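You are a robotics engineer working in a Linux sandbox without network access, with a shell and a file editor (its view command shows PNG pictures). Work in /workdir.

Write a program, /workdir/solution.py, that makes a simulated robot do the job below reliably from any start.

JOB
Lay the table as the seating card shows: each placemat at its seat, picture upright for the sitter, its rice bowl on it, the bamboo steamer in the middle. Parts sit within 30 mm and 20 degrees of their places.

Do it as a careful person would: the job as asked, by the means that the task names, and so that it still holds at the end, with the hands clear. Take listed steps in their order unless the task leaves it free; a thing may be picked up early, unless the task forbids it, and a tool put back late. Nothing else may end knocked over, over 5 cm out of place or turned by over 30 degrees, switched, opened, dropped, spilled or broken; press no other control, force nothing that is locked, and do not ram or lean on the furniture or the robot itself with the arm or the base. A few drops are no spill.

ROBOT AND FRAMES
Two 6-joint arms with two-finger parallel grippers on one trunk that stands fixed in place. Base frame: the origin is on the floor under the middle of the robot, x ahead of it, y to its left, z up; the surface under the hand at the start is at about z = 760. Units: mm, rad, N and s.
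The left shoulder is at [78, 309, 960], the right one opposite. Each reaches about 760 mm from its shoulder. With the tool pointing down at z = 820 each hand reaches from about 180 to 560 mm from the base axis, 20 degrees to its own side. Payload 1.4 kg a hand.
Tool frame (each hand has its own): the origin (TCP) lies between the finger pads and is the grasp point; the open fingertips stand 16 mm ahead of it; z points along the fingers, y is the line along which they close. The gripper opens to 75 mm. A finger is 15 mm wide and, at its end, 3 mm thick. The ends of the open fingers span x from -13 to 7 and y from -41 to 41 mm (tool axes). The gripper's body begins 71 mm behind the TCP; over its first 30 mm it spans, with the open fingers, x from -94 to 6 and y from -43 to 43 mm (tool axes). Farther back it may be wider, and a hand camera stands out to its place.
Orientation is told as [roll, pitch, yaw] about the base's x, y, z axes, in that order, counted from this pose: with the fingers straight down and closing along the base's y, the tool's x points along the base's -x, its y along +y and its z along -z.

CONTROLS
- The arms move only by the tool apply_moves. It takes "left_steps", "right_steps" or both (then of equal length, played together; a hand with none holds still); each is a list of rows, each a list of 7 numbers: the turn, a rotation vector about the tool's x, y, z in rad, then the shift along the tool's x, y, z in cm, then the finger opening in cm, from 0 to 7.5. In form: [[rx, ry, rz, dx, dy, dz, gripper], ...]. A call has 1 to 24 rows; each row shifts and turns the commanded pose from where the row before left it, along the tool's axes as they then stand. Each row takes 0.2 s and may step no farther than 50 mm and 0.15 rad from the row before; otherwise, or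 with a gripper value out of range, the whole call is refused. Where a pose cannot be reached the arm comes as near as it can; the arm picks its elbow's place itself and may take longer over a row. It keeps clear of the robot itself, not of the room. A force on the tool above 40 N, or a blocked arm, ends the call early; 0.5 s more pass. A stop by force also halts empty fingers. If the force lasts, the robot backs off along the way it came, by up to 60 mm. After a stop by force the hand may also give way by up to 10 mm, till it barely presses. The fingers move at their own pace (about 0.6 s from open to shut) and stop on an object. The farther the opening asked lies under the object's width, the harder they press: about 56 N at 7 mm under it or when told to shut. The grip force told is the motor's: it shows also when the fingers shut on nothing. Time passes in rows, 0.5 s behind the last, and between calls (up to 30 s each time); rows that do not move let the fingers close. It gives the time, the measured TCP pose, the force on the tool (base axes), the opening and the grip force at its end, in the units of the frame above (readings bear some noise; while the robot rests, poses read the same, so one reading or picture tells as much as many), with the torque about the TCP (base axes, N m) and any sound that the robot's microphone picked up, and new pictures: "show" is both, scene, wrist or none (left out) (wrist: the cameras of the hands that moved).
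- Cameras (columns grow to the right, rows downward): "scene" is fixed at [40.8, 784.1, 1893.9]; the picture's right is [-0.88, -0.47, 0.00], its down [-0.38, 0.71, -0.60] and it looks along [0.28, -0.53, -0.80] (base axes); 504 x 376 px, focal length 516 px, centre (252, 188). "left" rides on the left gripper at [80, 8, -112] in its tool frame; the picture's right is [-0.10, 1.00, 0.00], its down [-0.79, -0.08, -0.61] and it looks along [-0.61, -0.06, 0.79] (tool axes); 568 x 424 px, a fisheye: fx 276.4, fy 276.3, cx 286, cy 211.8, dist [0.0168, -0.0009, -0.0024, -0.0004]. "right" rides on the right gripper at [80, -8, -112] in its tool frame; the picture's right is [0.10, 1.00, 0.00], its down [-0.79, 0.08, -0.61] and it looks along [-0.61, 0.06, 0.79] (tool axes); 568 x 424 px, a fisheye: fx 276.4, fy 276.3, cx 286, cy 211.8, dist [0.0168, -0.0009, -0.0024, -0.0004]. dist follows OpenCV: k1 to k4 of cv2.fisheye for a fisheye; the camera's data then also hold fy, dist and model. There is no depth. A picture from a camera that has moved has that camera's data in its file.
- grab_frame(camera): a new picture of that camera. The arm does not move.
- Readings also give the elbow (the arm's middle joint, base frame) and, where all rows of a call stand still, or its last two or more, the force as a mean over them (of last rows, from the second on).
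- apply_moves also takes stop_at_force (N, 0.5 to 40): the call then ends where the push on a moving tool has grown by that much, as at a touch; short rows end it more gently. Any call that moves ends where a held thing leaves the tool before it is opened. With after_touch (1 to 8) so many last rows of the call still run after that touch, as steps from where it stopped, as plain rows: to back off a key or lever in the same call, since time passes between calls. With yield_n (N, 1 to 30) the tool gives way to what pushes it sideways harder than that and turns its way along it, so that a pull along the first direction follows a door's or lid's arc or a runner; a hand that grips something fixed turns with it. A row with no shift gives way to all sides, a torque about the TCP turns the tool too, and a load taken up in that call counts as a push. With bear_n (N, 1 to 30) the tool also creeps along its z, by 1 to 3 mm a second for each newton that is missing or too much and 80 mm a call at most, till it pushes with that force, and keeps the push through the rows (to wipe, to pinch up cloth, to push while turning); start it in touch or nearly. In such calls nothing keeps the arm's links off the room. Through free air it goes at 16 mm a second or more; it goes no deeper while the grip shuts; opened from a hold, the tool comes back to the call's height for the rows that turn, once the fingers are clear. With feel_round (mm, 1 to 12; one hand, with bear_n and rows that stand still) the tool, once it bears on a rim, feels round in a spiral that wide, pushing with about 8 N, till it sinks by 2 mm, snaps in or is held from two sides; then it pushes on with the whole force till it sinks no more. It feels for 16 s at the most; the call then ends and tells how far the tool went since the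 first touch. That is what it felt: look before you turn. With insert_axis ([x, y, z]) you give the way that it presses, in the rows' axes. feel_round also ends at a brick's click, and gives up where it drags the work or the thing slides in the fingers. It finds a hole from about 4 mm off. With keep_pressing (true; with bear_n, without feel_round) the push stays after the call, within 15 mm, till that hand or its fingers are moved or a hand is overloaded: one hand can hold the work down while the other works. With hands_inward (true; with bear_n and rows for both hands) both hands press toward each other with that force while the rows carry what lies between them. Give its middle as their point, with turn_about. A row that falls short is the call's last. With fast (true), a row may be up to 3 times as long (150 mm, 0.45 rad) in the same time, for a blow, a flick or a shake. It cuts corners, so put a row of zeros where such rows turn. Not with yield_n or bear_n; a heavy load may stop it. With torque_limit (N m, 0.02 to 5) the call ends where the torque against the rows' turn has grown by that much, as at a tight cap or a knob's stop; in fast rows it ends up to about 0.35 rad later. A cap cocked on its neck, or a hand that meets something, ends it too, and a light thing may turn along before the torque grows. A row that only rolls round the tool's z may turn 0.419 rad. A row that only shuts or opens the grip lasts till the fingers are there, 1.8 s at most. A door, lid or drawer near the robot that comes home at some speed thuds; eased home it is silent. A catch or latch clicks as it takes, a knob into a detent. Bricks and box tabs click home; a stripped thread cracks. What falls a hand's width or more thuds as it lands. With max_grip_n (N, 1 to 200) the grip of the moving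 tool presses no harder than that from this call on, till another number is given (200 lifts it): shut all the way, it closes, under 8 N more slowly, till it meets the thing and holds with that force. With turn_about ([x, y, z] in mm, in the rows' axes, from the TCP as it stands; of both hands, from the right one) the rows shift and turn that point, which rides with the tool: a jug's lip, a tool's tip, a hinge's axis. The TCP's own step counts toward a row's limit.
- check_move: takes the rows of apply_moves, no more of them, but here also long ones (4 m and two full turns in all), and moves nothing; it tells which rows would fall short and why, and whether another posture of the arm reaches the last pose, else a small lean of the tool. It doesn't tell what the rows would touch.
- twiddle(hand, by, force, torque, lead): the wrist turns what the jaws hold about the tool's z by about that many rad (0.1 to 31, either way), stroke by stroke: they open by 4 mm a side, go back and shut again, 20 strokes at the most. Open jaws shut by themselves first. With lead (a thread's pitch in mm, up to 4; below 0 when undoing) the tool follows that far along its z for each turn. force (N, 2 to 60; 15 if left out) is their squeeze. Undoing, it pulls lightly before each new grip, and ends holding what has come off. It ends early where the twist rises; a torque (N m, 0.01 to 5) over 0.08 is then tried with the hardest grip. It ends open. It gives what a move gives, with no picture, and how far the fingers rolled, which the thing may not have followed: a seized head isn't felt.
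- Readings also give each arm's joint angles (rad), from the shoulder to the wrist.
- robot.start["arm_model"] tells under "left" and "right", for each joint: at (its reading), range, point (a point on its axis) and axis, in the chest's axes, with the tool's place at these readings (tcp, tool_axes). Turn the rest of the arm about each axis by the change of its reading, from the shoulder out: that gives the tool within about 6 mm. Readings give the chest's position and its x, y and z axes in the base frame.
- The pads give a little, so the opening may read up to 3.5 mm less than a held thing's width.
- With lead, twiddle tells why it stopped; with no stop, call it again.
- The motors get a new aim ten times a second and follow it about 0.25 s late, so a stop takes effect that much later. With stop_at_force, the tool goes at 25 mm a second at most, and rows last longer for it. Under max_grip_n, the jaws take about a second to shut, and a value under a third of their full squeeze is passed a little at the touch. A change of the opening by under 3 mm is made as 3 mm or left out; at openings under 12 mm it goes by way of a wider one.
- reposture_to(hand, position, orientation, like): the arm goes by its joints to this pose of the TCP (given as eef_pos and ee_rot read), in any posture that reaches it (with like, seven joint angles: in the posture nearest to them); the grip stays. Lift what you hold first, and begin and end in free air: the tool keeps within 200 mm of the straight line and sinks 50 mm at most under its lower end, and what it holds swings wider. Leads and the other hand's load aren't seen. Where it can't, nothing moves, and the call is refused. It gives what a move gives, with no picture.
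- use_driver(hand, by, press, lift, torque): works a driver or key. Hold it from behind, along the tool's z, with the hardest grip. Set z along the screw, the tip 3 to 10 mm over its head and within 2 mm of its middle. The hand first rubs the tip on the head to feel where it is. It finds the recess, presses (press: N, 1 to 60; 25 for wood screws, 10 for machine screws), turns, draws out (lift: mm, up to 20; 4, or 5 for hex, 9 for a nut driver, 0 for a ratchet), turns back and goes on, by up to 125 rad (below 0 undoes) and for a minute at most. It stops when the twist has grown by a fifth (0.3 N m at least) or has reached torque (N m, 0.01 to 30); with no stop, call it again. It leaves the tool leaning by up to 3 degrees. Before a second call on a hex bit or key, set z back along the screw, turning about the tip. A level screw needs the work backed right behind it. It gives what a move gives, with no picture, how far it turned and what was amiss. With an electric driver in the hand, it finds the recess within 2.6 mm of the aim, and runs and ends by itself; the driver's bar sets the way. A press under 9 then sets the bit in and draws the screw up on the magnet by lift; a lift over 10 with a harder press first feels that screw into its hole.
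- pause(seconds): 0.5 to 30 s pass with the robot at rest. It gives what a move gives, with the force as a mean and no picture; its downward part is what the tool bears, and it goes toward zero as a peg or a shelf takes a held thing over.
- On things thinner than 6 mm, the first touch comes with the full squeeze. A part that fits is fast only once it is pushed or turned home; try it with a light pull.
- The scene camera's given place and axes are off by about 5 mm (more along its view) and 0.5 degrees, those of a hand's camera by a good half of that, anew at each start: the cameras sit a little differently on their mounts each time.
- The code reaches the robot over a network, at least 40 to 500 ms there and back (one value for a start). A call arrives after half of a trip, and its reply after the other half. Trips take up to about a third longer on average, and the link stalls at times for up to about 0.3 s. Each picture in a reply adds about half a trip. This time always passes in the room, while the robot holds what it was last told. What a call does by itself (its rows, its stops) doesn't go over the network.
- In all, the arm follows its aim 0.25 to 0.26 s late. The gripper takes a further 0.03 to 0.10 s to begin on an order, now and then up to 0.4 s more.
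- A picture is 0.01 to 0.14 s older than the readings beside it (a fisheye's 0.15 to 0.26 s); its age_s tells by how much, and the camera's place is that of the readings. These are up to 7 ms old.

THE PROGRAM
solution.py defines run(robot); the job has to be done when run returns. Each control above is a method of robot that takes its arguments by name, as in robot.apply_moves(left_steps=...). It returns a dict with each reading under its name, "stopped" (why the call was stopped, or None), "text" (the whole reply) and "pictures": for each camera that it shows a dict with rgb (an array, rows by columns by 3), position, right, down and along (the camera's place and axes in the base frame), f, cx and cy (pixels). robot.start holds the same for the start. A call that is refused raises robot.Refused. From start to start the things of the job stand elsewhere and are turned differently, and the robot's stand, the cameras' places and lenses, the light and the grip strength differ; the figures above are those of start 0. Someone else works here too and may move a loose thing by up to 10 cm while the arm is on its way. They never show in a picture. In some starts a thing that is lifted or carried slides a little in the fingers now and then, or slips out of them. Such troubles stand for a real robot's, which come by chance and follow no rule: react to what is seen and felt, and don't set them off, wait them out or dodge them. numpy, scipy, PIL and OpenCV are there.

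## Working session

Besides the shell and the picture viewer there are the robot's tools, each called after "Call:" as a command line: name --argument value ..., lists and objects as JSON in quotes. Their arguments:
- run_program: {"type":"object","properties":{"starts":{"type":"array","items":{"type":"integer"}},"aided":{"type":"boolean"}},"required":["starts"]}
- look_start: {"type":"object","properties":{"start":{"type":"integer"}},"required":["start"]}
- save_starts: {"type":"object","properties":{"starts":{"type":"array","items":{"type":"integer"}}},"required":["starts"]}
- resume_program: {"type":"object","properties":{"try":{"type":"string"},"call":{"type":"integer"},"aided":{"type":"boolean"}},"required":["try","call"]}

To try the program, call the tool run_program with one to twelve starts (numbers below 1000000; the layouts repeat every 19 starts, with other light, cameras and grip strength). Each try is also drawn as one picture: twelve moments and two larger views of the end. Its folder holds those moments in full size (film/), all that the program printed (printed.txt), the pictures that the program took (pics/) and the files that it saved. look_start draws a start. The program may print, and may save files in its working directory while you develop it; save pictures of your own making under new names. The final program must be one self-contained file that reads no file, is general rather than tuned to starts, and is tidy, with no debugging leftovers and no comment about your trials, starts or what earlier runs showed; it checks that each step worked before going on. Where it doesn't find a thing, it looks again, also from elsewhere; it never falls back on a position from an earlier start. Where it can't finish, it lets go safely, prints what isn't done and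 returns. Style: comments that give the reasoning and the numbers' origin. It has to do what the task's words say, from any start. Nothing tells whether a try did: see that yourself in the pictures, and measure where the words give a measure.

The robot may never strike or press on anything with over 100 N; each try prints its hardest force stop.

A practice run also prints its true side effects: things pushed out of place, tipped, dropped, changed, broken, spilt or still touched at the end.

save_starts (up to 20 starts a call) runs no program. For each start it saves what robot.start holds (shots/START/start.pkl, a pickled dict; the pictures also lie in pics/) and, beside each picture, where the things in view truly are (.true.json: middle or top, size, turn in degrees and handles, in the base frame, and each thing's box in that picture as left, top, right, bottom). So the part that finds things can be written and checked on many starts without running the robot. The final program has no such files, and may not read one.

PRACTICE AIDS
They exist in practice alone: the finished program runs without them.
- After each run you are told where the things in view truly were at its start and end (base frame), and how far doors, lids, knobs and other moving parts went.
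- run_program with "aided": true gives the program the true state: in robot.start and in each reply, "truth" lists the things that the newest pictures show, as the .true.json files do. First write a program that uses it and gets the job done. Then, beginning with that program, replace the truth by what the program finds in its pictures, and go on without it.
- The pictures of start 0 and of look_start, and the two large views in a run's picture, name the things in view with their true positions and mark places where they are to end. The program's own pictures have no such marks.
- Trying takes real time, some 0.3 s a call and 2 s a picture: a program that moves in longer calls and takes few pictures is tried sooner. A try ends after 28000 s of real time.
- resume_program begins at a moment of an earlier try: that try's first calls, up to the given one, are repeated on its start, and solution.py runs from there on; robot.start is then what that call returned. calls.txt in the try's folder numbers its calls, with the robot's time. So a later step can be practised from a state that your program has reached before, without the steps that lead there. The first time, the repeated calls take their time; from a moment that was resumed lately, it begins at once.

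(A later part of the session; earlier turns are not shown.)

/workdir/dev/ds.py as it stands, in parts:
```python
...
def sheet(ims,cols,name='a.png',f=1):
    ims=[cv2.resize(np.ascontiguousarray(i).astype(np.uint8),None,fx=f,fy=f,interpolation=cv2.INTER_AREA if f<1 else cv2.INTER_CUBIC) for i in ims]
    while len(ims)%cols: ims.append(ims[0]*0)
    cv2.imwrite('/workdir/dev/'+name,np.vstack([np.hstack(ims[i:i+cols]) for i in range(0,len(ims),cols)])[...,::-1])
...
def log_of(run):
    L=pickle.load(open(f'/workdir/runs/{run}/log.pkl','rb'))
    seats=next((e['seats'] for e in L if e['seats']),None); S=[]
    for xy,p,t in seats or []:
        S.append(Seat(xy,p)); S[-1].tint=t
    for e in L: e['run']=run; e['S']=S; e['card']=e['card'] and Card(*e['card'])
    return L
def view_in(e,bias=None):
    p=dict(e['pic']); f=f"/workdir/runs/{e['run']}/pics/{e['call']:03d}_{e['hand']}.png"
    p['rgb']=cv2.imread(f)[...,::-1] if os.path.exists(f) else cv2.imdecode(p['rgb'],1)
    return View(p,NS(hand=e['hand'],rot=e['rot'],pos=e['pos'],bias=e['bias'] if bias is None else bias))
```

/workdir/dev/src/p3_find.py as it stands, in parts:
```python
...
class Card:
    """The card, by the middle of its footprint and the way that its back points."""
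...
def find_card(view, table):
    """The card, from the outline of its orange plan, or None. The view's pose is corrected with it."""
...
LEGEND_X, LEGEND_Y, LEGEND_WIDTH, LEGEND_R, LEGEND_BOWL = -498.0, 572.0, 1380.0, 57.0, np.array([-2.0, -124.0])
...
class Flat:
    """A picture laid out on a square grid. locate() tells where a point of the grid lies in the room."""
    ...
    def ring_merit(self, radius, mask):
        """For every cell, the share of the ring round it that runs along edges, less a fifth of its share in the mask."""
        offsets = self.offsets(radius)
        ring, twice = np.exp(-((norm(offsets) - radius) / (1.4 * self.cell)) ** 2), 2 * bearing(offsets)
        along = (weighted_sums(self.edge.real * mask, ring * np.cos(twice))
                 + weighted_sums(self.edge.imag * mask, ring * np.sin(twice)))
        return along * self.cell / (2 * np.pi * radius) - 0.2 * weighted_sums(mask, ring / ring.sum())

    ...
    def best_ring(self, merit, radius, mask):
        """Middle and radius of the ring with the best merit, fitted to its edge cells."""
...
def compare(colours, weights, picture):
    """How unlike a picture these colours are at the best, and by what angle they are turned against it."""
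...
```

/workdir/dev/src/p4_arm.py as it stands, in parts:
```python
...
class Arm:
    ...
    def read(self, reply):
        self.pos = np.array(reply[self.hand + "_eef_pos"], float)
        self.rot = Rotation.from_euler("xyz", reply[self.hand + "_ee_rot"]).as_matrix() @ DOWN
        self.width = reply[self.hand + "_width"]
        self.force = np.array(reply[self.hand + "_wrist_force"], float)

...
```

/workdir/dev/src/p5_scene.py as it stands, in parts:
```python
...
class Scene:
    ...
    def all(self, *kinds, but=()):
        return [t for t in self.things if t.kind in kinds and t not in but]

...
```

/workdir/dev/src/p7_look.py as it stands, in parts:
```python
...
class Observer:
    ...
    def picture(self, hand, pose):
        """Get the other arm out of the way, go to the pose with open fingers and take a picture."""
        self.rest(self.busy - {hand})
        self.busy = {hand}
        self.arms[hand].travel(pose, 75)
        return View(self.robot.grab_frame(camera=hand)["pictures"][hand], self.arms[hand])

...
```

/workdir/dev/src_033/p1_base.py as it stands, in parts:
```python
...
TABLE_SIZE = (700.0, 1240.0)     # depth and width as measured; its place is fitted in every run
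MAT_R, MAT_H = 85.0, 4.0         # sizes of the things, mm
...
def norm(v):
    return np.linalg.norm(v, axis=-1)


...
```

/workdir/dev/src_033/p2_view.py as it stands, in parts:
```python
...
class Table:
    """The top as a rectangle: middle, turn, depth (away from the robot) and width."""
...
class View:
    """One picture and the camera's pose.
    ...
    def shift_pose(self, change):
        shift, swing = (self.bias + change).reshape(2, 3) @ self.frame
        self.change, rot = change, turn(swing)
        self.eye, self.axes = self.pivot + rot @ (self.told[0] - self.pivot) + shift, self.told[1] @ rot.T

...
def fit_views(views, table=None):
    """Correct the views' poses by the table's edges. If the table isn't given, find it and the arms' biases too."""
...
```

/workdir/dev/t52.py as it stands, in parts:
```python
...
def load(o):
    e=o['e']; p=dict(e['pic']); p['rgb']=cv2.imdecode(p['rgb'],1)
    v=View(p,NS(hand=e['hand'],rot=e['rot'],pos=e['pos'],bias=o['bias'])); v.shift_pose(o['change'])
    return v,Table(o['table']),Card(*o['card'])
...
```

```bash
cd /workdir; cat dev/src/p2_view.py; sed -n 1,150p dev/src/p3_find.py; cat dev/ds.py
```

```text
# ---------------------------------------------------------------- pictures and the table

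# Outline of the open left hand in its own picture, with 8 px to spare; the right is its mirror image.
HAND_OUTLINE = np.array([(212, 168), (232, 172), (236, 290), (352, 285), (344, 160), (366, 158), (392, 192),
                         (462, 245), (487, 302), (440, 365), (432, 400), (410, 424), (190, 424), (160, 395),
                         (158, 360), (108, 305), (140, 243), (190, 200)])
CORNERS = np.array([(1, 1), (1, -1), (-1, -1), (-1, 1)]) / 2


def side_planes(corners, eye):
    """For each side of a rectangle its ends as seen from the eye, and the normal of their plane, pointing outward."""
    first, second = corners - eye, np.roll(corners, -1, 0) - eye
    return unit(first), unit(second), -unit(np.cross(first, second))


class Table:
    """The top as a rectangle: middle, turn, depth (away from the robot) and width."""

    def __init__(self, values):
        self.values = np.array(values, float)
        self.middle, self.yaw, self.size = self.values[:2], self.values[2], self.values[3:]

    def to_base(self, local):
        return self.middle + spin(local, self.yaw)

    def margin(self, xy):
        """How far inside the nearest edge a point lies."""
        return (self.size / 2 - np.abs(spin(xy - self.middle, -self.yaw))).min(-1)

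    def edge_planes(self, eye):
        return side_planes(at_height(self.to_base(CORNERS * self.size), TOP), eye)


class View:
    """One picture and the camera's pose.

    A hand camera's pose as told is off by some degrees about the fingertips. Most of that stays the same
    in the axes of the wrist (the arm's bias); the rest (change) is fitted to the table's edges in each picture.
    """

    def __init__(self, picture, arm=None):
        self.rgb = np.asarray(picture["rgb"], np.float32)
        self.told = (np.array(picture["position"], float),
                     np.array([picture["right"], picture["down"], picture["along"]], float))
        hand = self.hand = arm and arm.hand
        roll = posture_of(hand, arm.pos, arm.rot)[5] if arm else 0.0
        self.rolled = abs(roll) > 0.5       # the bias is learnt with little roll, and holds less well with more
        self.pivot, self.frame = (arm.pos, about(2, roll) @ arm.rot.T) if arm else self.told
        self.bias = arm.bias if arm else np.zeros(6)
        self.doubt = np.repeat([3.5, 0.012] if arm else [5.0, 0.008], 3)     # mm and rad
        self.shift_pose(np.zeros(6))
        self.focal = np.array([picture["f"], picture.get("fy", picture["f"])])
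        self.centre = np.array([picture["cx"], picture["cy"]])
        self.dist = picture["dist"] if hand else (1 / 3, 2 / 15, 17 / 315, 62 / 2835)     # a pinhole: the series of tan
        height, width = self.rgb.shape[:2]
        rows, columns = np.indices((height, width))
        self.clear = (np.hypot(columns - self.centre[0], rows - self.centre[1]) < 304).astype(np.uint8)   # lens's rim
        self.clear[:2] = self.clear[-2:] = self.clear[:, :2] = self.clear[:, -2:] = 0
        if hand:
            outline = HAND_OUTLINE if hand == "left" else HAND_OUTLINE * (-1, 1) + (width, 0)
            cv2.fillPoly(self.clear, [outline.astype(np.int32)], 0)
        # The wood is far redder than anything on or around it, in light and in shade.
        soft = cv2.GaussianBlur(self.rgb, (0, 0), 0.8)
        red = (soft[..., 0] - soft[..., 1]) / (soft[..., 0] + 15)
        reddish = red[(red > 0.38) & (self.clear > 0)]
        self.wood = red / (np.median(reddish) if len(reddish) > 500 else 0.53)
        self.edges = {}

    def bend(self, angle):
        return 1 + sum(k * angle ** (2 * i + 2) for i, k in enumerate(self.dist))

    def project(self, points):
        q = (points - self.eye) @ self.axes.T
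        angle = np.minimum(np.arctan2(norm(q[..., :2]), q[..., 2]), 1.4)
        return self.centre + self.focal * unit(q[..., :2]) * (angle * self.bend(angle))[..., None]

    def own_rays(self, pixels):
        """Unit rays in the camera's own axes."""
        q = (pixels - self.centre) / self.focal
        angle = norm(q)
        for _ in range(5):
            angle = norm(q) / self.bend(angle)
        return at_height(unit(q) * np.sin(angle)[..., None], np.cos(angle))

    def sample(self, image, points):
        """The image's values where these points (rows by columns by 3) show."""
        pixels = self.project(points).astype(np.float32)
        return cv2.remap(image, pixels[..., 0], pixels[..., 1], cv2.INTER_LINEAR)

    def shift_pose(self, change):
        shift, swing = (self.bias + change).reshape(2, 3) @ self.frame
        self.change, rot = change, turn(swing)
        self.eye, self.axes = self.pivot + rot @ (self.told[0] - self.pivot) + shift, self.told[1] @ rot.T

    def red_patches(self):
        """Masks of the larger patches that are about as red as the wood, the largest first."""
        mask = cv2.morphologyEx((self.wood > 0.55).astype(np.uint8), cv2.MORPH_OPEN, np.ones((3, 3)))
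        _, labels, stats, _ = cv2.connectedComponentsWithStats(mask * self.clear, connectivity=4)
        areas = stats[1:, cv2.CC_STAT_AREA]
        return [(labels == 1 + i).astype(np.uint8) for i in np.argsort(-areas) if areas[i] > 1000]

    def border_of(self, mask):
        """Points on the sharp border of a red patch, to a part of a pixel, and the way inward at each."""
        border = (mask > cv2.erode(mask, np.ones((3, 3)))) & (cv2.erode(self.clear, np.ones((5, 5))) > 0)
        soft = cv2.GaussianBlur(self.wood, (0, 0), 1.0)
        slope = np.stack(np.gradient(soft)[::-1], -1)[border]
        sharp = norm(slope) > 0.08                  # the border of a glare is much softer than an edge
        slope, pixels, level = slope[sharp], np.argwhere(border)[sharp, ::-1], soft[border][sharp]
        return pixels + slope * ((0.5 - level) / norm(slope) ** 2)[:, None], unit(slope)

    def find_edges(self, table, slack):
        """Collect rays along each edge of the table, within slack (rad) of where it is expected."""
        self.edges = {}
        patches = self.red_patches()
        if not patches:
            return
        pixels, inward = self.border_of(patches[0])
        own = self.own_rays(pixels)
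        rays = own @ self.axes
        outward = unit(self.own_rays(pixels - inward) @ self.axes - rays)
        crossing = self.eye + rays * ((PLATE_Z - self.eye[2]) / np.minimum(rays[:, 2], -1e-3))[:, None]
        outward[(crossing[:, 0] < PLATE_X + 12) & (np.abs(crossing[:, 1]) < PLATE_Y + 20)] = 0   # the plate's edge
        rng = np.random.default_rng(0)
        for edge, (first, second, normal) in enumerate(zip(*table.edge_planes(self.eye))):
            near = ((np.abs(rays @ normal) < slack) & (outward @ normal > 0.9)
                    & (np.cross(rays, first) @ normal > -slack) & (np.cross(second, rays) @ normal > -slack))
            if near.sum() < 25 or normal[2] < -0.12:      # seen from outside, the top's side passes for the top
                continue
            pairs = rays[near][rng.integers(near.sum(), size=(2, 150))]
            trials = unit(np.cross(*pairs))
            trials = (trials * np.sign(trials @ normal)[:, None])[np.abs(trials @ normal) > np.cos(slack)]
            if not len(trials):
                continue
            off = rays[near] @ trials.T * self.focal[0]
            # An edge has no wood beyond it: that tells it from the foot of the card.
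            best = ((np.abs(off) < 0.8).sum(0) - (off > 3).sum(0)).argmax()
            on = np.abs(off[:, best]) < 1.0
            if on.sum() >= 25:
                # Two points stand for the line: the means of its halves.
                line = own[near][on]
                order = (line @ self.axes @ (second - first)).argsort()
                self.edges[edge] = unit(np.array([half.mean(0) for half in np.array_split(line[order], 2)]))

    def misfit(self, table):
        """Distances of the found edges from the table's, in units of their error (a third of a pixel)."""
        normals = table.edge_planes(self.eye)[2]
        return {edge: rays @ self.axes @ normals[edge] * self.focal[0] * 3 for edge, rays in self.edges.items()}

    def strain(self, table):
        return sum(part @ part for part in [self.change / self.doubt, *self.misfit(table).values()])

    def strain_without(self, edge, table):
        def misfits(x):
            self.shift_pose(x * self.doubt)
            return np.concatenate([x] + [part for other, part in self.misfit(table).items() if other != edge])

        return least_squares(misfits, np.zeros(6), method="lm").cost


def fit_views(views, table=None):
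    """Correct the views' poses by the table's edges. If the table isn't given, find it and the arms' biases too."""
    unknown = table is None

    def apply(x):
        # Each number counts in units of its doubt. The table is looked for in front of the robot.
        for view, change in zip(views, x[:6 * len(views)].reshape(-1, 6)):
            if unknown and view.hand:
                view.bias = x[-12:].reshape(2, 6)[int(view.hand == "left")] * np.repeat([3.0, 0.05], 3)
            view.shift_pose(change * view.doubt)
        return Table([535, 0, 0, *TABLE_SIZE] + x[-17:-12] * [100, 100, 0.2, 3, 3]) if unknown else table

    def misfits(x):
        fitted = apply(x)
        return np.concatenate([x] + [part for view in views for part in view.misfit(fitted).values()])

    x = np.zeros(6 * len(views) + 17 * unknown)
    for slack in (0.2, 0.08, 0.04) if unknown else (0.06, 0.025):
        fitted = apply(x)
        for view in views:
            view.find_edges(fitted, slack)
        # Drop what can't be an edge: the one whose loss helps most, while the view fits badly.
        while True:
            x = least_squares(misfits, x, method="lm", max_nfev=8 * len(x)).x
            fitted = apply(x)
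            worst = max(views, key=lambda view: view.strain(fitted))
            if worst.strain(fitted) < 22 or not worst.edges:
                break
            del worst.edges[min(worst.edges, key=lambda edge: worst.strain_without(edge, fitted))]
    return fitted


# ---------------------------------------------------------------- finding the card

# The card as measured: its size, the lean of its face, and the plan of the table on that face
# (scale, and its middle to the right of and above the middle of the foot).
CARD_WIDTH, CARD_DEPTH, CARD_H, CARD_LEAN = 340.0, 124.0, 230.0, np.radians(25.3)
PLAN_SCALE, PLAN_MIDDLE = 0.2368, np.array([-10.8, 162.0])


class Card:
    """The card, by the middle of its footprint and the way that its back points."""

    def __init__(self, xy, yaw):
        self.xy, self.yaw = np.array(xy, float), yaw
        self.back, self.left = towards(yaw), towards(yaw + QUARTER)
        self.foot = self.xy - CARD_DEPTH / 2 * self.back
        self.axes = np.array([at_height(-self.left, 0.0), at_height(np.sin(CARD_LEAN) * self.back, np.cos(CARD_LEAN))])

    def gap(self, xy):
        beyond = np.abs(spin(xy - self.xy, -self.yaw)) - (CARD_DEPTH / 2, CARD_WIDTH / 2)
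        return norm(np.maximum(beyond, 0)) + np.minimum(beyond.max(-1), 0)

    def on_plan(self, local):
        """Where the plan shows points of the table, given in the table's own axes."""
        return at_height(self.foot, TOP) + (PLAN_MIDDLE + PLAN_SCALE * spin(local, QUARTER)) @ self.axes

    def off_outline(self, view, own_rays):
        """By how many pixels these rays pass outside each side of the plan."""
        return own_rays @ view.axes @ side_planes(self.on_plan(CORNERS * TABLE_SIZE), view.eye)[2].T * view.focal[0]


def find_card(view, table):
    """The card, from the outline of its orange plan, or None. The view's pose is corrected with it."""
    start = view.change
    for patch in view.red_patches()[:5]:
        cv2.drawContours(patch, cv2.findContours(patch, cv2.RETR_EXTERNAL, cv2.CHAIN_APPROX_NONE)[0], -1, 1, -1)
        own = view.own_rays(view.border_of(patch)[0])[::2]
        view.shift_pose(start)
        # The patch's size tells roughly how far off it is.
        far = PLAN_SCALE * view.focal[0] * np.sqrt(0.8 * np.prod(TABLE_SIZE) / patch.sum())
        guess = view.eye + far * view.own_rays(np.argwhere(patch).mean(0)[::-1]) @ view.axes
        if len(own) < 80 or table.margin(guess[:2]) < -150:
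            continue

        def misfits(x, scale):
            view.shift_pose(x[:6] * view.doubt)
            off = Card(x[6:8], x[8]).off_outline(view, own).max(1)
            # Where a picture or a label touches the outline, the border strays: the logarithm disregards that.
            return np.concatenate([x[:6], np.sign(off) * np.sqrt(np.log1p((off / scale) ** 2)),
                                   *view.misfit(table).values()])

        x = np.r_[start / view.doubt, guess[:2], table.yaw]
        for scale in (15, 3, 0.7):
            x = least_squares(misfits, x, args=(scale,), method="lm", max_nfev=200).x
        misfits(x, 1)
        card = Card(x[6:8], x[8])
        on = np.abs(card.off_outline(view, own)) < 1
        if on.any(1).mean() > 0.55 and on.sum(0).min() > 8 and view.strain(table) < 60 and table.margin(card.xy) > 0:
            return card
    view.shift_pose(start)
    return None


# ---------------------------------------------------------------- finding round things

SIZES = {"mat": (MAT_R, MAT_H), "bowl": (BOWL_R, BOWL_H), "steamer": (STEAMER_R, STEAMER_H)}
SIGHT = 760.0                    # farther from a hand camera, a pixel covers too much of the table
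SLIVER = 17.0                    # a mat that peeps out less than this can't be told from the upper one's shadow
AROUND = np.arange(120) * np.pi / 60
RADII = np.arange(6.0, 77.0, 5.0)        # where a mat's picture is compared
# The legend under the plan, in the plan's own millimetres: its row, the first mat, the pitch, a mat's radius,
# and the way from a mat to its bowl.
LEGEND_X, LEGEND_Y, LEGEND_WIDTH, LEGEND_R, LEGEND_BOWL = -498.0, 572.0, 1380.0, 57.0, np.array([-2.0, -124.0])
CHANCE = np.random.default_rng(0)


class Thing:
    def __init__(self, kind, xy, view, shown):
        self.kind, self.xy = kind, xy
        self.found_at = xy.copy()
        self.radius, self.height = SIZES[kind]
        # The error of its place grows with the distance, and as less of its rim is shown.
        far = norm(at_height(xy, TOP) - view.eye)
        self.doubt = 3 + max(far - 420, 0) / 20 + view.rolled * max(far - 300, 0) / 12 + 14 * (1 - shown)
        self.seat = None         # of a mat: the seat that shows its picture, once that is known
        self.askew = None        # of a mat: how far it has yet to turn
        self.below = []          # of a mat: the mats that it lies on
        self.bite = 0.0          # of a mat: how much nearer to its rim than usual it is pressed to peel it
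        self.single = False      # of a mat: known to hide no other
        self.fails = 0           # how often in a row it didn't go where it should
        self.waits_for = None    # of a mat: the mat that it has made way for
        self.tints = []          # of a bowl: the colour of its outside, from each view that showed it
        self.buns = np.zeros((0, 2))     # of the steamer: light spots in it, from its middle
        self.fresh = False       # seen well since a hand last touched anything
        self.done = False        # has been found in its place
        self.miss = np.zeros(2)  # how far from its aim it came to stand when it was last set in its place

    def luck(self):
        """A cost by chance, so that what has failed is tried in another way."""
        return CHANCE.uniform(0, 50 * self.fails)


class Seat:
    def __init__(self, xy, picture):
        self.xy, self.picture = xy, picture
        self.tint = None         # of its bowl


def weighted_sums(image, weights):
    return cv2.filter2D(image.astype(np.float32), -1, weights, borderType=cv2.BORDER_CONSTANT)


class Flat:
    """A picture laid out on a square grid. locate() tells where a point of the grid lies in the room."""

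    def __init__(self, view, low, high, cell, locate):
        self.low, self.cell = np.array(low), cell
        self.xy = np.stack(np.meshgrid(*(np.arange(a, b, cell) for a, b in zip(low, high)), indexing="ij"), -1)
        points = locate(self.xy)
        self.rgb, self.wood = view.sample(view.rgb, points), view.sample(view.wood, points)
        self.seen = (view.sample(view.clear, points) > 0) & (norm(points - view.eye) < SIGHT)
        # Edges, one cell wide, as complex numbers with twice their angle, so that light-dark and dark-light
        # count alike, and with a size that levels off, so that a faint edge counts nearly as much as a strong one.
        along_x, along_y = np.gradient(cv2.GaussianBlur(np.sqrt(self.rgb), (0, 0), 0.7), axis=(0, 1))
        twice = ((along_x + 1j * along_y) ** 2).sum(-1)
        size, across = np.abs(twice), cell * towards(np.angle(twice) / 2)
        crest = size > np.maximum(self.at(size, self.xy + across), self.at(size, self.xy - across))
        self.edge = crest * self.seen * twice / (size + 0.15)

    def at(self, image, xy):
        index = ((xy - self.low) / self.cell).astype(np.float32).reshape(-1, xy.shape[-2], 2)
        values = cv2.remap(image.astype(np.float32), index[..., 1], index[..., 0], cv2.INTER_LINEAR)
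        return values.reshape(xy.shape[:-1] + image.shape[2:])

    def offsets(self, radius):
        steps = self.cell * np.arange(-int(radius / self.cell) - 3, int(radius / self.cell) + 4)
        return np.stack(np.meshgrid(steps, steps, indexing="ij"), -1)

    def disc_share(self, mask, radius):
        """For every cell, the share of the disc round it that lies in the mask."""
        disc = norm(self.offsets(radius)) < radius
        return weighted_sums(mask, disc / disc.sum())

    def ring_merit(self, radius, mask):
        """For every cell, the share of the ring round it that runs along edges, less a fifth of its share in the mask."""
        offsets = self.offsets(radius)
        ring, twice = np.exp(-((norm(offsets) - radius) / (1.4 * self.cell)) ** 2), 2 * bearing(offsets)
        along = (weighted_sums(self.edge.real * mask, ring * np.cos(twice))
                 + weighted_sums(self.edge.imag * mask, ring * np.sin(twice)))
        return along * self.cell / (2 * np.pi * radius) - 0.2 * weighted_sums(mask, ring / ring.sum())

import pickle,glob,os
exec(''.join(open(f'/workdir/dev/src/{f}').read() for f in sorted(os.listdir('/workdir/dev/src')) if f.endswith('.py')))
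def DBG(*a): pass
np.set_printoptions(precision=1,suppress=True,linewidth=200)
from types import SimpleNamespace as NS
def mk(p,hand,pos,bias=None,rot=None): return View(p,NS(hand=hand,rot=np.array([p['right'],p['down'],p['along']],float).T if rot is None else rot,pos=np.array(pos,float),bias=np.zeros(6) if bias is None else bias))
def views_of(path):
    out=[]
    for e in pickle.load(open(path,'rb')):
        p=dict(e['pic']); p['rgb']=cv2.imdecode(p['rgb'],1)
        v=mk(p,e['hand'],e['pos'],e.get('bias'),e.get('rot')); v.tag=e['tag']; v.truth=e.get('truth'); v.entry=e; out.append(v)
    return out
SURV={int(f.split('start')[1].split('/')[0]):f for f in glob.glob('/workdir/runs/020_start*/survey.pkl')}
SURV=dict(sorted(SURV.items()))
def fit_table(vs): return fit_views([v for v in vs if v.tag!='card'],Table([545,0,0.0,*TABLE_SIZE]),np.array([100,100,.2,15,15]))
def dataset(): return pickle.load(open('/workdir/dev/D.pkl','rb'))
def view_of(e,fit=True):
    p=dict(e['pic']); p['rgb']=cv2.imdecode(p['rgb'],1)
    v=mk(p,e['hand'],e['pos'],e.get('bias'),e.get('rot')); t=Table(e['table'])
    if fit: fit_views([v],t)
    return v,t
def sheet(ims,cols,name='a.png',f=1):
    ims=[cv2.resize(np.ascontiguousarray(i).astype(np.uint8),None,fx=f,fy=f,interpolation=cv2.INTER_AREA if f<1 else cv2.INTER_CUBIC) for i in ims]
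    while len(ims)%cols: ims.append(ims[0]*0)
    cv2.imwrite('/workdir/dev/'+name,np.vstack([np.hstack(ims[i:i+cols]) for i in range(0,len(ims),cols)])[...,::-1])
def cards_of(D):
    cur={}
    for e in D:
        for t in e['truth'] or []:
            if 'card' in t['name']: cur.setdefault(e['run'],Card(t['centre'][:2],np.radians(t['yaw']+90)))
    st={}
    for e in D:
        for t in e['truth'] or []:
            if 'card' in t['name']: cur[e['run']]=Card(t['centre'][:2],np.radians(t['yaw']+90))
            if t['name'][-3:]=='mat' or 'steamer' in t['name']: st.setdefault(e['run'],{})[t['name']]=t
        e['card']=cur[e['run']]; e['state']=dict(st.get(e['run'],{}))
NAMES={(0,245):('cat',-87),(-497,11):('rabbit',-177),(497,11):('dog',3),(-277,-142):('pink',93),(277,-142):('brown',93)}
def seats_of(D):
    # one reading per run (nearest usable card view), hidden parts tolerated
    import json
    im=cv2.imread('/workdir/runs/003_start0/pics/004_right.png')[...,::-1]; p=json.load(open('/workdir/runs/003_start0/pics/004_right.json')); p['rgb']=im
    R=np.array([p['right'],p['down'],p['along']]); 
    v=mk(p,'right',[540,-40,940.]); v.doubt[3:]=.05; t=Table(D[0]['table']); c=find_card(v,t); out={}
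    for run in {e['run'] for e in D}:
        t=Table([e for e in D if e['run']==run][0]['table']); seats,mid=read_card(v,c,t)
        for s in seats:
            l=spin(s.xy-t.middle,-t.yaw); s.name,s.yaw=NAMES[min(NAMES,key=lambda k:norm(np.array([-k[1],-k[0]])-l))]
        out[run]=seats
    return out
import json
def log_of(run):
    L=pickle.load(open(f'/workdir/runs/{run}/log.pkl','rb'))
    seats=next((e['seats'] for e in L if e['seats']),None); S=[]
    for xy,p,t in seats or []:
        S.append(Seat(xy,p)); S[-1].tint=t
    for e in L: e['run']=run; e['S']=S; e['card']=e['card'] and Card(*e['card'])
    return L
def view_in(e,bias=None):
    p=dict(e['pic']); f=f"/workdir/runs/{e['run']}/pics/{e['call']:03d}_{e['hand']}.png"
    p['rgb']=cv2.imread(f)[...,::-1] if os.path.exists(f) else cv2.imdecode(p['rgb'],1)
    return View(p,NS(hand=e['hand'],rot=e['rot'],pos=e['pos'],bias=e['bias'] if bias is None else bias))
```

```bash
cd /workdir; sed -n 150,330p dev/src/p3_find.py; ls runs/037_start45/pics | head -50
```

```text
    def on_ring(self, xy, radius, mask, width=1.2):
        """The edge cells in the mask: their offsets from xy, and how well each fits the ring."""
        cells = mask & (np.abs(self.edge) > 0.1)
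        offsets = self.xy[cells] - xy
        along = np.maximum((self.edge[cells] * np.exp(-2j * bearing(offsets))).real - 0.1, 0)
        return offsets, along * np.exp(-((norm(offsets) - radius) / (width * self.cell)) ** 2)

    def best_ring(self, merit, radius, mask):
        """Middle and radius of the ring with the best merit, fitted to its edge cells."""
        xy, grown = self.xy[np.unravel_index(merit.argmax(), merit.shape)], 0.0
        for width in (2.0, 1.6, 1.2, 1.2):
            offsets, weights = self.on_ring(xy, radius + grown, mask, width)
            rows = np.c_[unit(offsets), np.ones(len(offsets))]
            # A short arc can't tell its radius, so that is held to the known one as by ten cells.
            step = np.linalg.solve((rows.T * weights) @ rows + np.diag([1, 1, 10]),
                                   (rows.T * weights) @ (norm(offsets) - radius))
            xy, grown = xy + step[:2], step[2]
        return xy, radius + grown

    def rim_share(self, xy, radius, mask):
        return self.at(mask, xy + radius * towards(AROUND)).mean()

    def picture(self, xy, mask, scale=1.0, blur=0.1, angle=0.0):
        """The colours on rings round xy, smoothed within the mask, and how much each counts."""
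        rings = xy + scale * RADII[:, None, None] * towards(AROUND + angle)
        weight, rgb = (cv2.GaussianBlur(image.astype(np.float32), (0, 0), blur / self.cell)
                       for image in (mask, self.rgb * mask[..., None]))
        return (self.at(rgb / (weight[..., None] + 1e-6), rings),
                (self.at(weight, rings) > 0.8) * RADII[:, None] / (RADII.sum() * len(AROUND)))


def compare(colours, weights, picture):
    """How unlike a picture these colours are at the best, and by what angle they are turned against it."""
    turned = np.stack([np.roll(picture, shift, 1) for shift in range(len(AROUND))])
    own, mixed, other = ((weights[..., None] * a * b).sum((-3, -2)) + 1e-9
                         for a, b in ((colours, colours), (colours, turned), (turned, turned)))
    # The light differs freely, its colour by a tenth at the most.
    gain = mixed.sum(1, keepdims=True) / other.sum(1, keepdims=True)
    gain = np.clip(mixed / other, 0.9 * gain, 1.1 * gain)
    unlike = np.sqrt(np.maximum((own - 2 * gain * mixed + gain ** 2 * other).sum(1), 0) / own.sum())
    return unlike.min(), wrap(AROUND[unlike.argmin()])


def tint_of(rgb):
    """A colour apart from its brightness."""
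    return np.median(rgb / (rgb.sum(-1, keepdims=True) + 1), 0)


def read_card(view, card, table):
    """The seats and the steamer's place, or None if the picture doesn't show all of that clearly."""
    flat = Flat(view, (-600, -780), (400, 680), 4.0, card.on_plan)
    on_plan = (np.abs(flat.xy) < np.array(TABLE_SIZE) / 2 - 20).all(-1)
    merit = flat.ring_merit(MAT_R, flat.seen) * on_plan
    spots = []
    while merit.max() > 0.17:
        spots.append(flat.best_ring(merit, MAT_R, on_plan)[0])
        merit[norm(flat.xy - spots[-1]) < 2 * MAT_R] = 0
    if len(spots) < 2 or not flat.seen[on_plan].all():
        return None
    middle = spots.pop(norm(np.array(spots)).argmin())
    seats = [Seat(table.to_base(xy), flat.picture(xy, flat.seen, angle=-table.yaw)[0]) for xy in spots]
    cells = [np.array([LEGEND_X, LEGEND_Y - i * LEGEND_WIDTH / len(seats)]) for i in range(len(seats))]
    shown = [flat.picture(xy, flat.seen, LEGEND_R / MAT_R) for xy in cells]
    unlike = np.array([[compare(*icon, seat.picture)[0] for icon in shown] for seat in seats])
    DBG("card", np.array(spots).ravel(), middle, (100 * unlike).min(1))
    for seat, row, i in zip(seats, unlike, linear_sum_assignment(unlike)[1]):
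        bowl = cells[i] + LEGEND_BOWL + 15 * towards(AROUND)
        if row[i] > 0.16 or shown[i][1].sum() < 0.9 or flat.at(flat.seen, bowl).min() < 1:
            return None
        tint = tint_of(flat.at(flat.rgb, bowl))
        alike = [other.tint for other in seats if other.tint is not None and norm(other.tint - tint) < 0.05]
        seat.tint = alike[0] if alike else tint
    return seats, table.to_base(middle)


def hidden(view, points, things, card):
    """Which of these points lie behind the tall things or the card."""
    gaps = [np.ones(points.shape[:-1])]
    for rise in (2, 12, 24, 36, 48, 60, 120, 200):
        share = np.maximum(TOP + rise - points[..., 2], 0) / (view.eye[2] - points[..., 2])
        xy = points[..., :2] + share[..., None] * (view.eye - points)[..., :2]
        # A bowl widens from a foot of 30 mm.
        gaps += [norm(xy - t.xy) - 5 - (min(t.radius, 30 + 0.8 * rise) if t.kind == "bowl" else t.radius)
                 for t in things if rise <= 60]
        gaps += [card.gap(xy) - 8] if card else []
    return np.min(gaps, 0) < 0


def lay_flat(view, table, height):
    reach = np.abs(spin(table.size / 2 * [(1, 1), (1, -1)], table.yaw)).max(0)
    return Flat(view, table.middle - reach, table.middle + reach, 2.0, lambda xy: at_height(xy, TOP + height))


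def find_tall(view, table, card):
    """The bowls and the steamer, by their rims: a bowl is pale inside, the steamer tan."""
    found = []
    for kind in ("steamer", "bowl"):
        radius, height = SIZES[kind]
        flat = lay_flat(view, table, height)
        red, green, blue = np.moveaxis(flat.rgb, -1, 0)
        pale = flat.rgb.max(-1) - flat.rgb.min(-1) < 0.25 * flat.rgb.max(-1)
        # The steamer's tan is half as light as the wood, a yellow mat lighter than it.
        dark = red < 0.9 * np.median(np.append(red[flat.seen & (flat.wood > 0.8)], 0))
        right = pale if kind == "bowl" else (flat.wood < 0.8) & (blue < 0.72 * green) & (green < red) & dark
        inside = flat.disc_share(flat.seen, radius - 4) + 1e-3
        merit = flat.ring_merit(radius, flat.seen)
        merit *= ((flat.disc_share(right & flat.seen, radius - 4) / inside > (0.93 if kind == "bowl" else 0.4))
                  & (inside > 0.4) & (table.margin(flat.xy) > 25))
        merit *= card.gap(flat.xy) > radius - 15 if card else 1
        for thing in found:
            merit[norm(flat.xy - thing.xy) < thing.radius + radius - 15] = 0
        while merit.max() > 0.2:
            xy, faint = flat.best_ring(merit, radius, flat.seen)[0], merit.max() < 0.27
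            merit[norm(flat.xy - xy) < 2 * radius - 15] = 0
            thing = Thing(kind, xy, view, flat.rim_share(xy, radius, flat.seen))
            found.append(thing)
            if kind == "steamer":
                thing.doubt += 15 * faint        # that may be the ring of its foot
                light = flat.seen & (norm(flat.xy - xy) < radius - 10) & (blue > 0.72 * green)
                thing.buns = flat.xy[cv2.erode(light.astype(np.uint8), np.ones((3, 3))) > 0] - xy
            elif norm(view.eye[:2] - xy) - radius > 0.75 * (view.eye[2] - TOP - height):
                # Seen this much from the side, the outside shows under the near rim.
                near = bearing(view.eye[:2] - xy) + np.linspace(-0.5, 0.5, 11)
                wall = at_height(xy + (radius - 5) * towards(near), TOP + height - 17)[None]
                if view.sample(view.clear, wall).all():
                    thing.tints = [tint_of(view.sample(view.rgb, wall)[0])]
    return found


def find_mats(view, table, card, tall, seats):
    """The mats by their rims, also those that peep out from under others; their order; their pictures."""
    flat = lay_flat(view, table, MAT_H)
    rows, columns = np.nonzero(flat.seen & (table.margin(flat.xy) > 4))
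    free = np.zeros_like(flat.seen)
    free[rows, columns] = ~hidden(view, at_height(flat.xy[rows, columns], TOP + MAT_H), tall, card)
    inside = flat.disc_share(free, MAT_R - 4)
    possible = (inside > 0.15) & (flat.disc_share(free & (flat.wood > 0.8), MAT_R - 4) < 0.02 + 0.15 * inside)
    possible &= table.margin(flat.xy) > 60
    mats, radii, unexplained = [], {}, free.copy()
    while len(mats) < len(seats):
        merit = flat.ring_merit(MAT_R + 0.5, unexplained) * possible
        if merit.max() < 0.07:
            break
        xy, radius = flat.best_ring(merit, MAT_R + 0.5, unexplained)
        if all(norm(xy - other.xy) > SLIVER for other in mats):
            mats.append(Thing("mat", xy, view, flat.rim_share(xy, MAT_R, free)))
            radii[mats[-1]] = radius
        possible &= norm(flat.xy - flat.xy[np.unravel_index(merit.argmax(), merit.shape)]) > SLIVER - 6
        # Its own side shows too, towards the camera.
        side = (view.eye[:2] - xy) * MAT_H / (view.eye[2] - TOP)
        unexplained &= segment_distance(flat.xy, xy, xy + side) > radius + 2.5

    def rim_within(mat, other):
        return flat.on_ring(mat.xy, radii[mat], free & (norm(flat.xy - other.xy) < radii[other] - 3))[1].sum()

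    # Of two that overlap, the upper is the one whose rim shows inside the other, by some cells.
    for mat in mats:
        mat.below = [other for other in mats if other is not mat and norm(mat.xy - other.xy) < 2 * MAT_R - 4
                     and rim_within(mat, other) > rim_within(other, mat) + 4]
    for mat in mats:
        mask = free & (norm(flat.xy - mat.xy) < MAT_R - 1)
        for upper in mats:
            if mat in upper.below:
                mask &= norm(flat.xy - upper.xy) > MAT_R + 5
        colours, weights = flat.picture(mat.xy, mask, blur=4.0)
        fits = sorted((*compare(colours, weights, seat.picture), i) for i, seat in enumerate(seats))
        if weights.sum() > 0.25 and fits[0][0] < min(0.2, 0.75 * fits[1][0]):
            mat.seat, mat.askew = seats[fits[0][2]], -fits[0][1] if weights.sum() > 0.55 else None
    for mat in mats:
        # One that lies on others is nearer to the camera than the grid.
        levels = bool(mat.below) + any(lower.below for lower in mat.below)
        mat.xy += (view.eye[:2] - mat.xy) * levels * MAT_H / (view.eye[2] - TOP)
    return mats
000_left.json
000_left.png
000_right.json
000_right.png
000_scene.json
000_scene.png
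003_left.json
003_left.png
006_left.json
006_left.png
009_right.json
009_right.png
012_right.json
012_right.png
016_left.json
016_left.png
020_right.json
020_right.png
024_left.json
024_left.png
028_right.json
028_right.png
032_left.json
032_left.png
036_right.json
036_right.png
040_left.json
040_left.png
044_right.json
044_right.png
048_left.json
048_left.png
052_right.json
052_right.png
056_left.json
056_left.png
060_right.json
060_right.png
064_left.json
064_left.png
068_right.json
068_right.png
072_left.json
072_left.png
076_right.json
076_right.png
080_left.json
080_left.png
084_right.json
084_right.png
```

```bash
cd /workdir/dev; cat > t62.py <<'E'
exec(open('ds.py').read())
L=log_of('037_start45'); table=Table([516,36,np.radians(2.91),699,1241]); ims=[]
print([(e['call'],e['tag']) for e in L][:10])
for e in L[4:7]:
    e['call']+=0
    v=view_in(e); fit_views([v],table); c=find_card(v,table)
    flat=Flat(v,(-600,-780),(400,680),2.0,c.on_plan)
    ims.append(flat.rgb[::-1,::-1])
    print(v.rgb.shape)
ims=[cv2.resize(i,(730,500)) for i in ims]+[cv2.resize(view_in(L[4]).rgb,(730,500))]
sheet(ims,2)
E
python3 t62.py
```

```text
[(3, 'survey_table'), (5, 'survey_table'), (8, 'survey_table'), (10, 'survey_table'), (13, 'survey'), (16, 'survey'), (19, 'survey'), (22, 'survey'), (25, 'survey'), (28, 'survey')]
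(424, 568, 3)
(424, 568, 3)
(424, 568, 3)
```

View /workdir/dev/a.png

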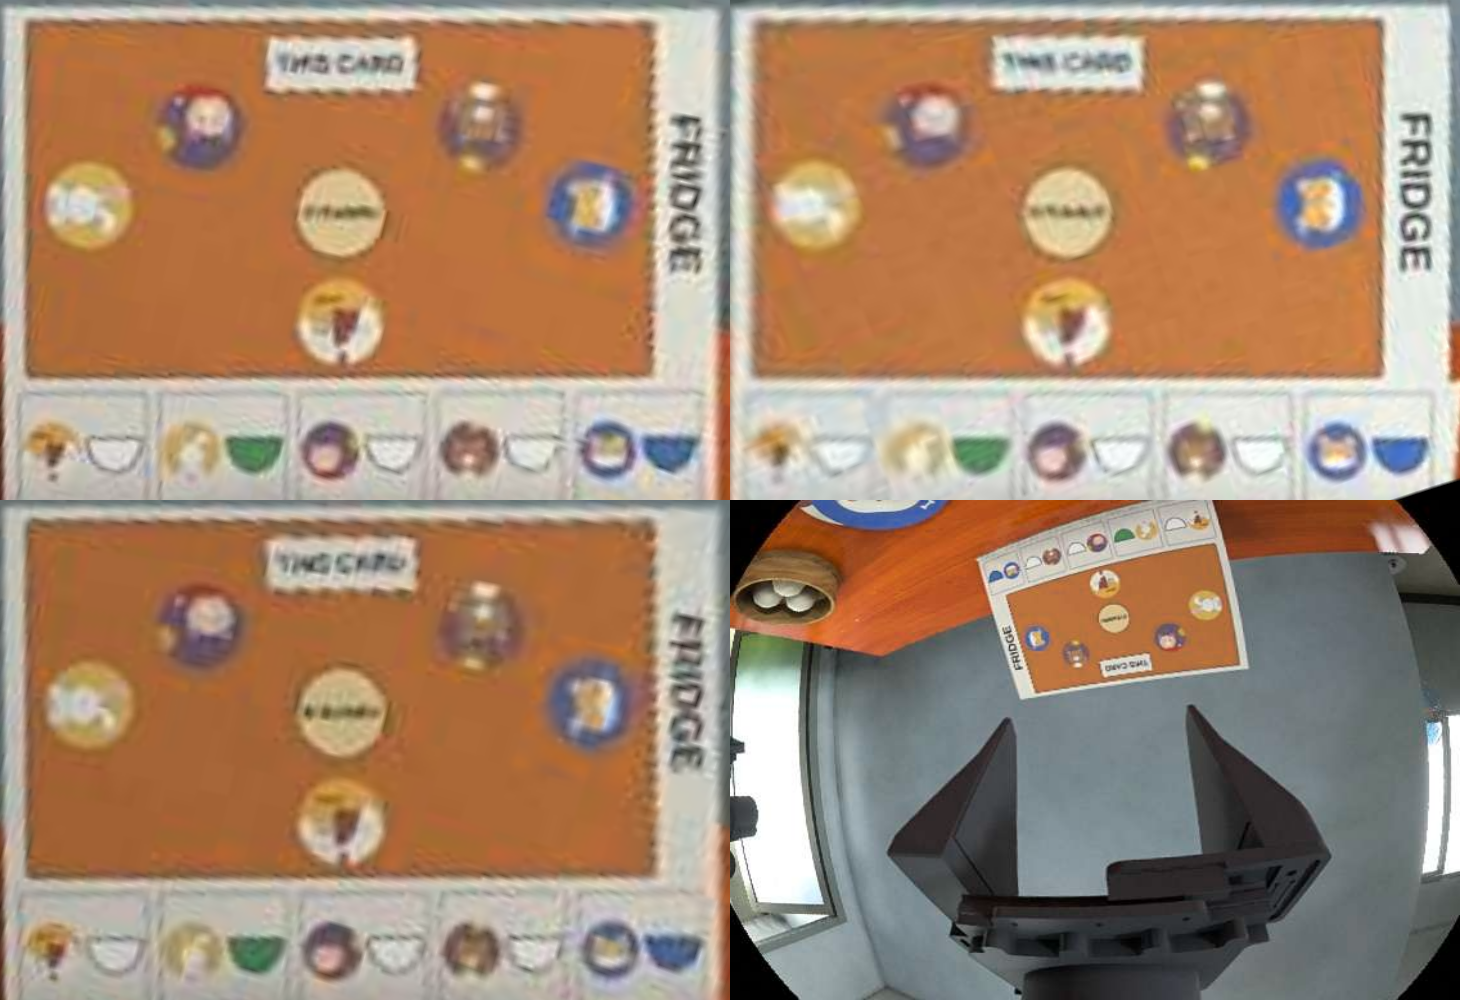

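```bash
cd /workdir/dev; cat > t63.py <<'E'
exec(open('ds.py').read())
import re
out=[]
for d in sorted(glob.glob('../runs/03[347]_start*')):
    run=os.path.basename(d); L=log_of(run)
    m=re.findall(r'table \[\s*(-?\d+)\.\s+(-?\d+)\.\] (\S+) \[\s*(\d+)\.\s+(\d+)\.\]',open(d+'/dbg.txt').read())[-1]
    table=Table([float(m[0]),float(m[1]),np.radians(float(m[2])),float(m[3]),float(m[4])])
    files=sorted(f for f in glob.glob(d+'/pics/*.png') if not os.path.basename(f).startswith('000'))
    for i,e in enumerate(L):
        if e['tag'] not in('survey',) or i>12: continue
        p=dict(e['pic']); assert files[i].endswith(e['hand']+'.png'); p['rgb']=cv2.imread(files[i])[...,::-1]
        v=View(p,NS(hand=e['hand'],rot=e['rot'],pos=e['pos'],bias=e['bias'])); fit_views([v],table); c=find_card(v,table)
        if c: out.append((run,i,dict(p=p,hand=e['hand'],rot=e['rot'],pos=e['pos'],bias=e['bias'],change=v.change,card=(c.xy,c.yaw),table=table.values)))
pickle.dump(out,open('/tmp/C.pkl','wb')); print(len(out))
E
python3 t63.py; cat > t64.py <<'E'
exec(open('ds.py').read())
C=pickle.load(open('/tmp/C.pkl','rb'))
def get(e):
    v=View(e['p'],NS(hand=e['hand'],rot=e['rot'],pos=e['pos'],bias=e['bias'])); v.shift_pose(e['change']); return v,Card(*e['card']),Table(e['table'])
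ORDER=[(-245,0),(-11,500),(145,278),(145,-279),(-11,-500)]
if __name__=='__main__':
  for run,i,e in C:
    view,card,table=get(e)
    flat = Flat(view, (-600, -780), (400, 680), 4.0, card.on_plan)
    on_plan = (np.abs(flat.xy) < np.array(TABLE_SIZE) / 2 - 20).all(-1)
    merit = flat.ring_merit(MAT_R, flat.seen) * on_plan
    spots = []; ms=[]
    while merit.max() > 0.08:
        ms.append(merit.max())
        spots.append(flat.best_ring(merit, MAT_R, on_plan)[0])
        merit[norm(flat.xy - spots[-1]) < 2 * MAT_R] = 0
    spots=np.array(spots[:6]); spots=[spots[norm(spots-o).argmin()] for o in ORDER]
    cells = [np.array([LEGEND_X, LEGEND_Y - i * LEGEND_WIDTH / 5]) for i in range(5)]
    s=f'{run[4:]:8}{i:2} {e["hand"][0]} m {ms[5]:.2f} {(ms+[0])[6]:.2f}'
    for b1,b2 in ((.1,.1),(10,3),(14,7)):
        P=[flat.picture(xy,flat.seen,blur=b1)[0] for xy in spots]; I=[flat.picture(xy,flat.seen,LEGEND_R/MAT_R,blur=b2) for xy in cells]
        U=np.array([[compare(*ic,p)[0] for ic in I] for p in P]); d=np.diag(U); O=U+np.eye(5)*9
        swap=min((U[a,b]+U[b,a])/(U[a,a]+U[b,b]) for a in range(5) for b in range(a))
        s+=f' | {d.max():.2f} r {(d/O.min(1)).max():.2f} sw {1/swap:.2f}'
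    print(s, 'cover %.2f'%min(ic[1].sum() for ic in I))
E
python3 t64.py
```

```text
43
start16  4 r m 0.36 0.09 | 0.10 r 0.37 sw 0.35 | 0.08 r 0.46 sw 0.39 | 0.09 r 0.65 sw 0.51 cover 1.00
start16  5 l m 0.27 0.00 | 0.13 r 0.54 sw 0.44 | 0.10 r 0.61 sw 0.43 | 0.09 r 0.76 sw 0.52 cover 0.63
start16  6 r m 0.29 0.00 | 0.11 r 0.46 sw 0.43 | 0.09 r 0.53 sw 0.46 | 0.10 r 0.71 sw 0.57 cover 1.00
start20  4 r m 0.27 0.00 | 0.15 r 0.65 sw 0.61 | 0.13 r 0.73 sw 0.63 | 0.13 r 0.91 sw 0.71 cover 1.00
start24  4 r m 0.37 0.00 | 0.09 r 0.34 sw 0.31 | 0.08 r 0.48 sw 0.37 | 0.08 r 0.63 sw 0.47 cover 1.00
start7   4 l m 0.24 0.00 | 0.15 r 0.71 sw 0.57 | 0.12 r 0.80 sw 0.56 | 0.11 r 0.94 sw 0.63 cover 1.00
start21  4 l m 0.29 0.00 | 0.12 r 0.52 sw 0.42 | 0.09 r 0.61 sw 0.43 | 0.09 r 0.75 sw 0.52 cover 0.80
start21  5 r m 0.26 0.00 | 0.09 r 0.41 sw 0.38 | 0.08 r 0.49 sw 0.41 | 0.09 r 0.69 sw 0.55 cover 1.00
start21  6 l m 0.24 0.00 | 0.13 r 0.63 sw 0.49 | 0.11 r 0.73 sw 0.48 | 0.10 r 0.89 sw 0.57 cover 1.00
start23  4 l m 0.26 0.08 | 0.13 r 0.58 sw 0.48 | 0.10 r 0.66 sw 0.47 | 0.11 r 0.83 sw 0.57 cover 1.00
start25  4 r m 0.31 0.00 | 0.10 r 0.37 sw 0.35 | 0.08 r 0.47 sw 0.40 | 0.10 r 0.68 sw 0.54 cover 1.00
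start25  5 l m 0.30 0.00 | 0.15 r 0.78 sw 0.61 | 0.13 r 0.88 sw 0.60 | 0.12 r 1.01 sw 0.65 cover 1.00
start27  4 r m 0.36 0.08 | 0.11 r 0.42 sw 0.38 | 0.09 r 0.45 sw 0.39 | 0.08 r 0.59 sw 0.48 cover 1.00
start28  4 l m 0.25 0.00 | 0.11 r 0.45 sw 0.40 | 0.08 r 0.51 sw 0.40 | 0.09 r 0.68 sw 0.50 cover 1.00
start29  4 r m 0.28 0.10 | 0.13 r 0.54 sw 0.48 | 0.10 r 0.63 sw 0.50 | 0.10 r 0.80 sw 0.61 cover 1.00
start30  4 r m 0.25 0.00 | 0.16 r 0.68 sw 0.62 | 0.13 r 0.78 sw 0.64 | 0.13 r 0.98 sw 0.71 cover 1.00
start32  4 r m 0.35 0.00 | 0.08 r 0.31 sw 0.29 | 0.07 r 0.44 sw 0.34 | 0.07 r 0.60 sw 0.45 cover 1.00
start33  4 r m 0.31 0.10 | 0.10 r 0.46 sw 0.41 | 0.08 r 0.55 sw 0.43 | 0.09 r 0.73 sw 0.55 cover 1.00
start33  5 l m 0.17 0.00 | 0.16 r 0.95 sw 0.69 | 0.14 r 1.06 sw 0.68 | 0.13 r 1.21 sw 0.73 cover 1.00
start34  4 r m 0.26 0.00 | 0.19 r 0.74 sw 0.64 | 0.15 r 0.83 sw 0.64 | 0.14 r 1.01 sw 0.72 cover 1.00
start34  5 l m 0.21 0.00 | 0.14 r 0.76 sw 0.58 | 0.12 r 0.85 sw 0.56 | 0.12 r 1.01 sw 0.64 cover 1.00
start36  4 l m 0.20 0.00 | 0.11 r 0.50 sw 0.47 | 0.08 r 0.56 sw 0.44 | 0.09 r 0.72 sw 0.54 cover 1.00
start37  4 r m 0.30 0.00 | 0.13 r 0.54 sw 0.48 | 0.10 r 0.63 sw 0.51 | 0.11 r 0.83 sw 0.62 cover 1.00
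start38  4 r m 0.33 0.00 | 0.13 r 0.52 sw 0.45 | 0.10 r 0.63 sw 0.49 | 0.10 r 0.82 sw 0.60 cover 1.00
start39  4 l m 0.31 0.00 | 0.12 r 0.52 sw 0.42 | 0.10 r 0.62 sw 0.43 | 0.10 r 0.79 sw 0.54 cover 0.88
start40  4 l m 0.19 0.00 | 0.14 r 0.69 sw 0.56 | 0.11 r 0.75 sw 0.54 | 0.10 r 0.89 sw 0.62 cover 1.00
start41  4 r m 0.22 0.00 | 0.13 r 0.64 sw 0.58 | 0.11 r 0.73 sw 0.59 | 0.12 r 0.92 sw 0.69 cover 1.00
start42  4 l m 0.17 0.00 | 0.12 r 0.63 sw 0.55 | 0.10 r 0.70 sw 0.55 | 0.10 r 0.85 sw 0.65 cover 1.00
start43  4 r m 0.37 0.00 | 0.09 r 0.34 sw 0.31 | 0.08 r 0.41 sw 0.35 | 0.08 r 0.55 sw 0.44 cover 1.00
start45  4 l m 0.34 0.00 | 0.17 r 0.72 sw 0.57 | 0.14 r 0.79 sw 0.56 | 0.11 r 0.88 sw 0.61 cover 1.00
start45  5 r m 0.33 0.00 | 0.20 r 0.79 sw 0.72 | 0.17 r 0.90 sw 0.72 | 0.15 r 1.06 sw 0.76 cover 1.00
start45  6 l m 0.32 0.00 | 0.19 r 0.86 sw 0.63 | 0.15 r 0.96 sw 0.61 | 0.13 r 1.05 sw 0.65 cover 1.00
start45  7 r m 0.28 0.00 | 0.24 r 1.02 sw 0.83 | 0.19 r 1.17 sw 0.82 | 0.18 r 1.33 sw 0.83 cover 1.00
start45  8 l m 0.36 0.00 | 0.14 r 0.58 sw 0.47 | 0.11 r 0.66 sw 0.48 | 0.10 r 0.77 sw 0.55 cover 0.73
start45  9 r m 0.37 0.00 | 0.17 r 0.72 sw 0.65 | 0.15 r 0.81 sw 0.65 | 0.14 r 0.98 sw 0.71 cover 0.60
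start45 10 l m 0.35 0.08 | 0.18 r 1.10 sw 0.55 | 0.14 r 1.34 sw 0.61 | 0.11 r 1.76 sw 0.72 cover 0.06
start45 11 r m 0.37 0.00 | 0.21 r 0.83 sw 0.73 | 0.16 r 0.93 sw 0.72 | 0.15 r 1.10 sw 0.76 cover 1.00
start45 12 l m 0.34 0.00 | 0.18 r 0.85 sw 0.62 | 0.14 r 0.98 sw 0.61 | 0.12 r 1.06 sw 0.64 cover 1.00
start46  4 r m 0.35 0.10 | 0.08 r 0.34 sw 0.30 | 0.07 r 0.46 sw 0.35 | 0.08 r 0.64 sw 0.48 cover 1.00
start49  4 r m 0.37 0.00 | 0.14 r 0.49 sw 0.44 | 0.11 r 0.58 sw 0.46 | 0.10 r 0.73 sw 0.56 cover 1.00
start50  4 l m 0.24 0.00 | 0.10 r 0.43 sw 0.38 | 0.07 r 0.50 sw 0.38 | 0.08 r 0.68 sw 0.51 cover 1.00
start51  4 r m 0.36 0.00 | 0.11 r 0.48 sw 0.43 | 0.09 r 0.58 sw 0.46 | 0.10 r 0.80 sw 0.58 cover 1.00
start56  4 r m 0.24 0.00 | 0.09 r 0.45 sw 0.41 | 0.08 r 0.53 sw 0.41 | 0.09 r 0.74 sw 0.55 cover 1.00
```

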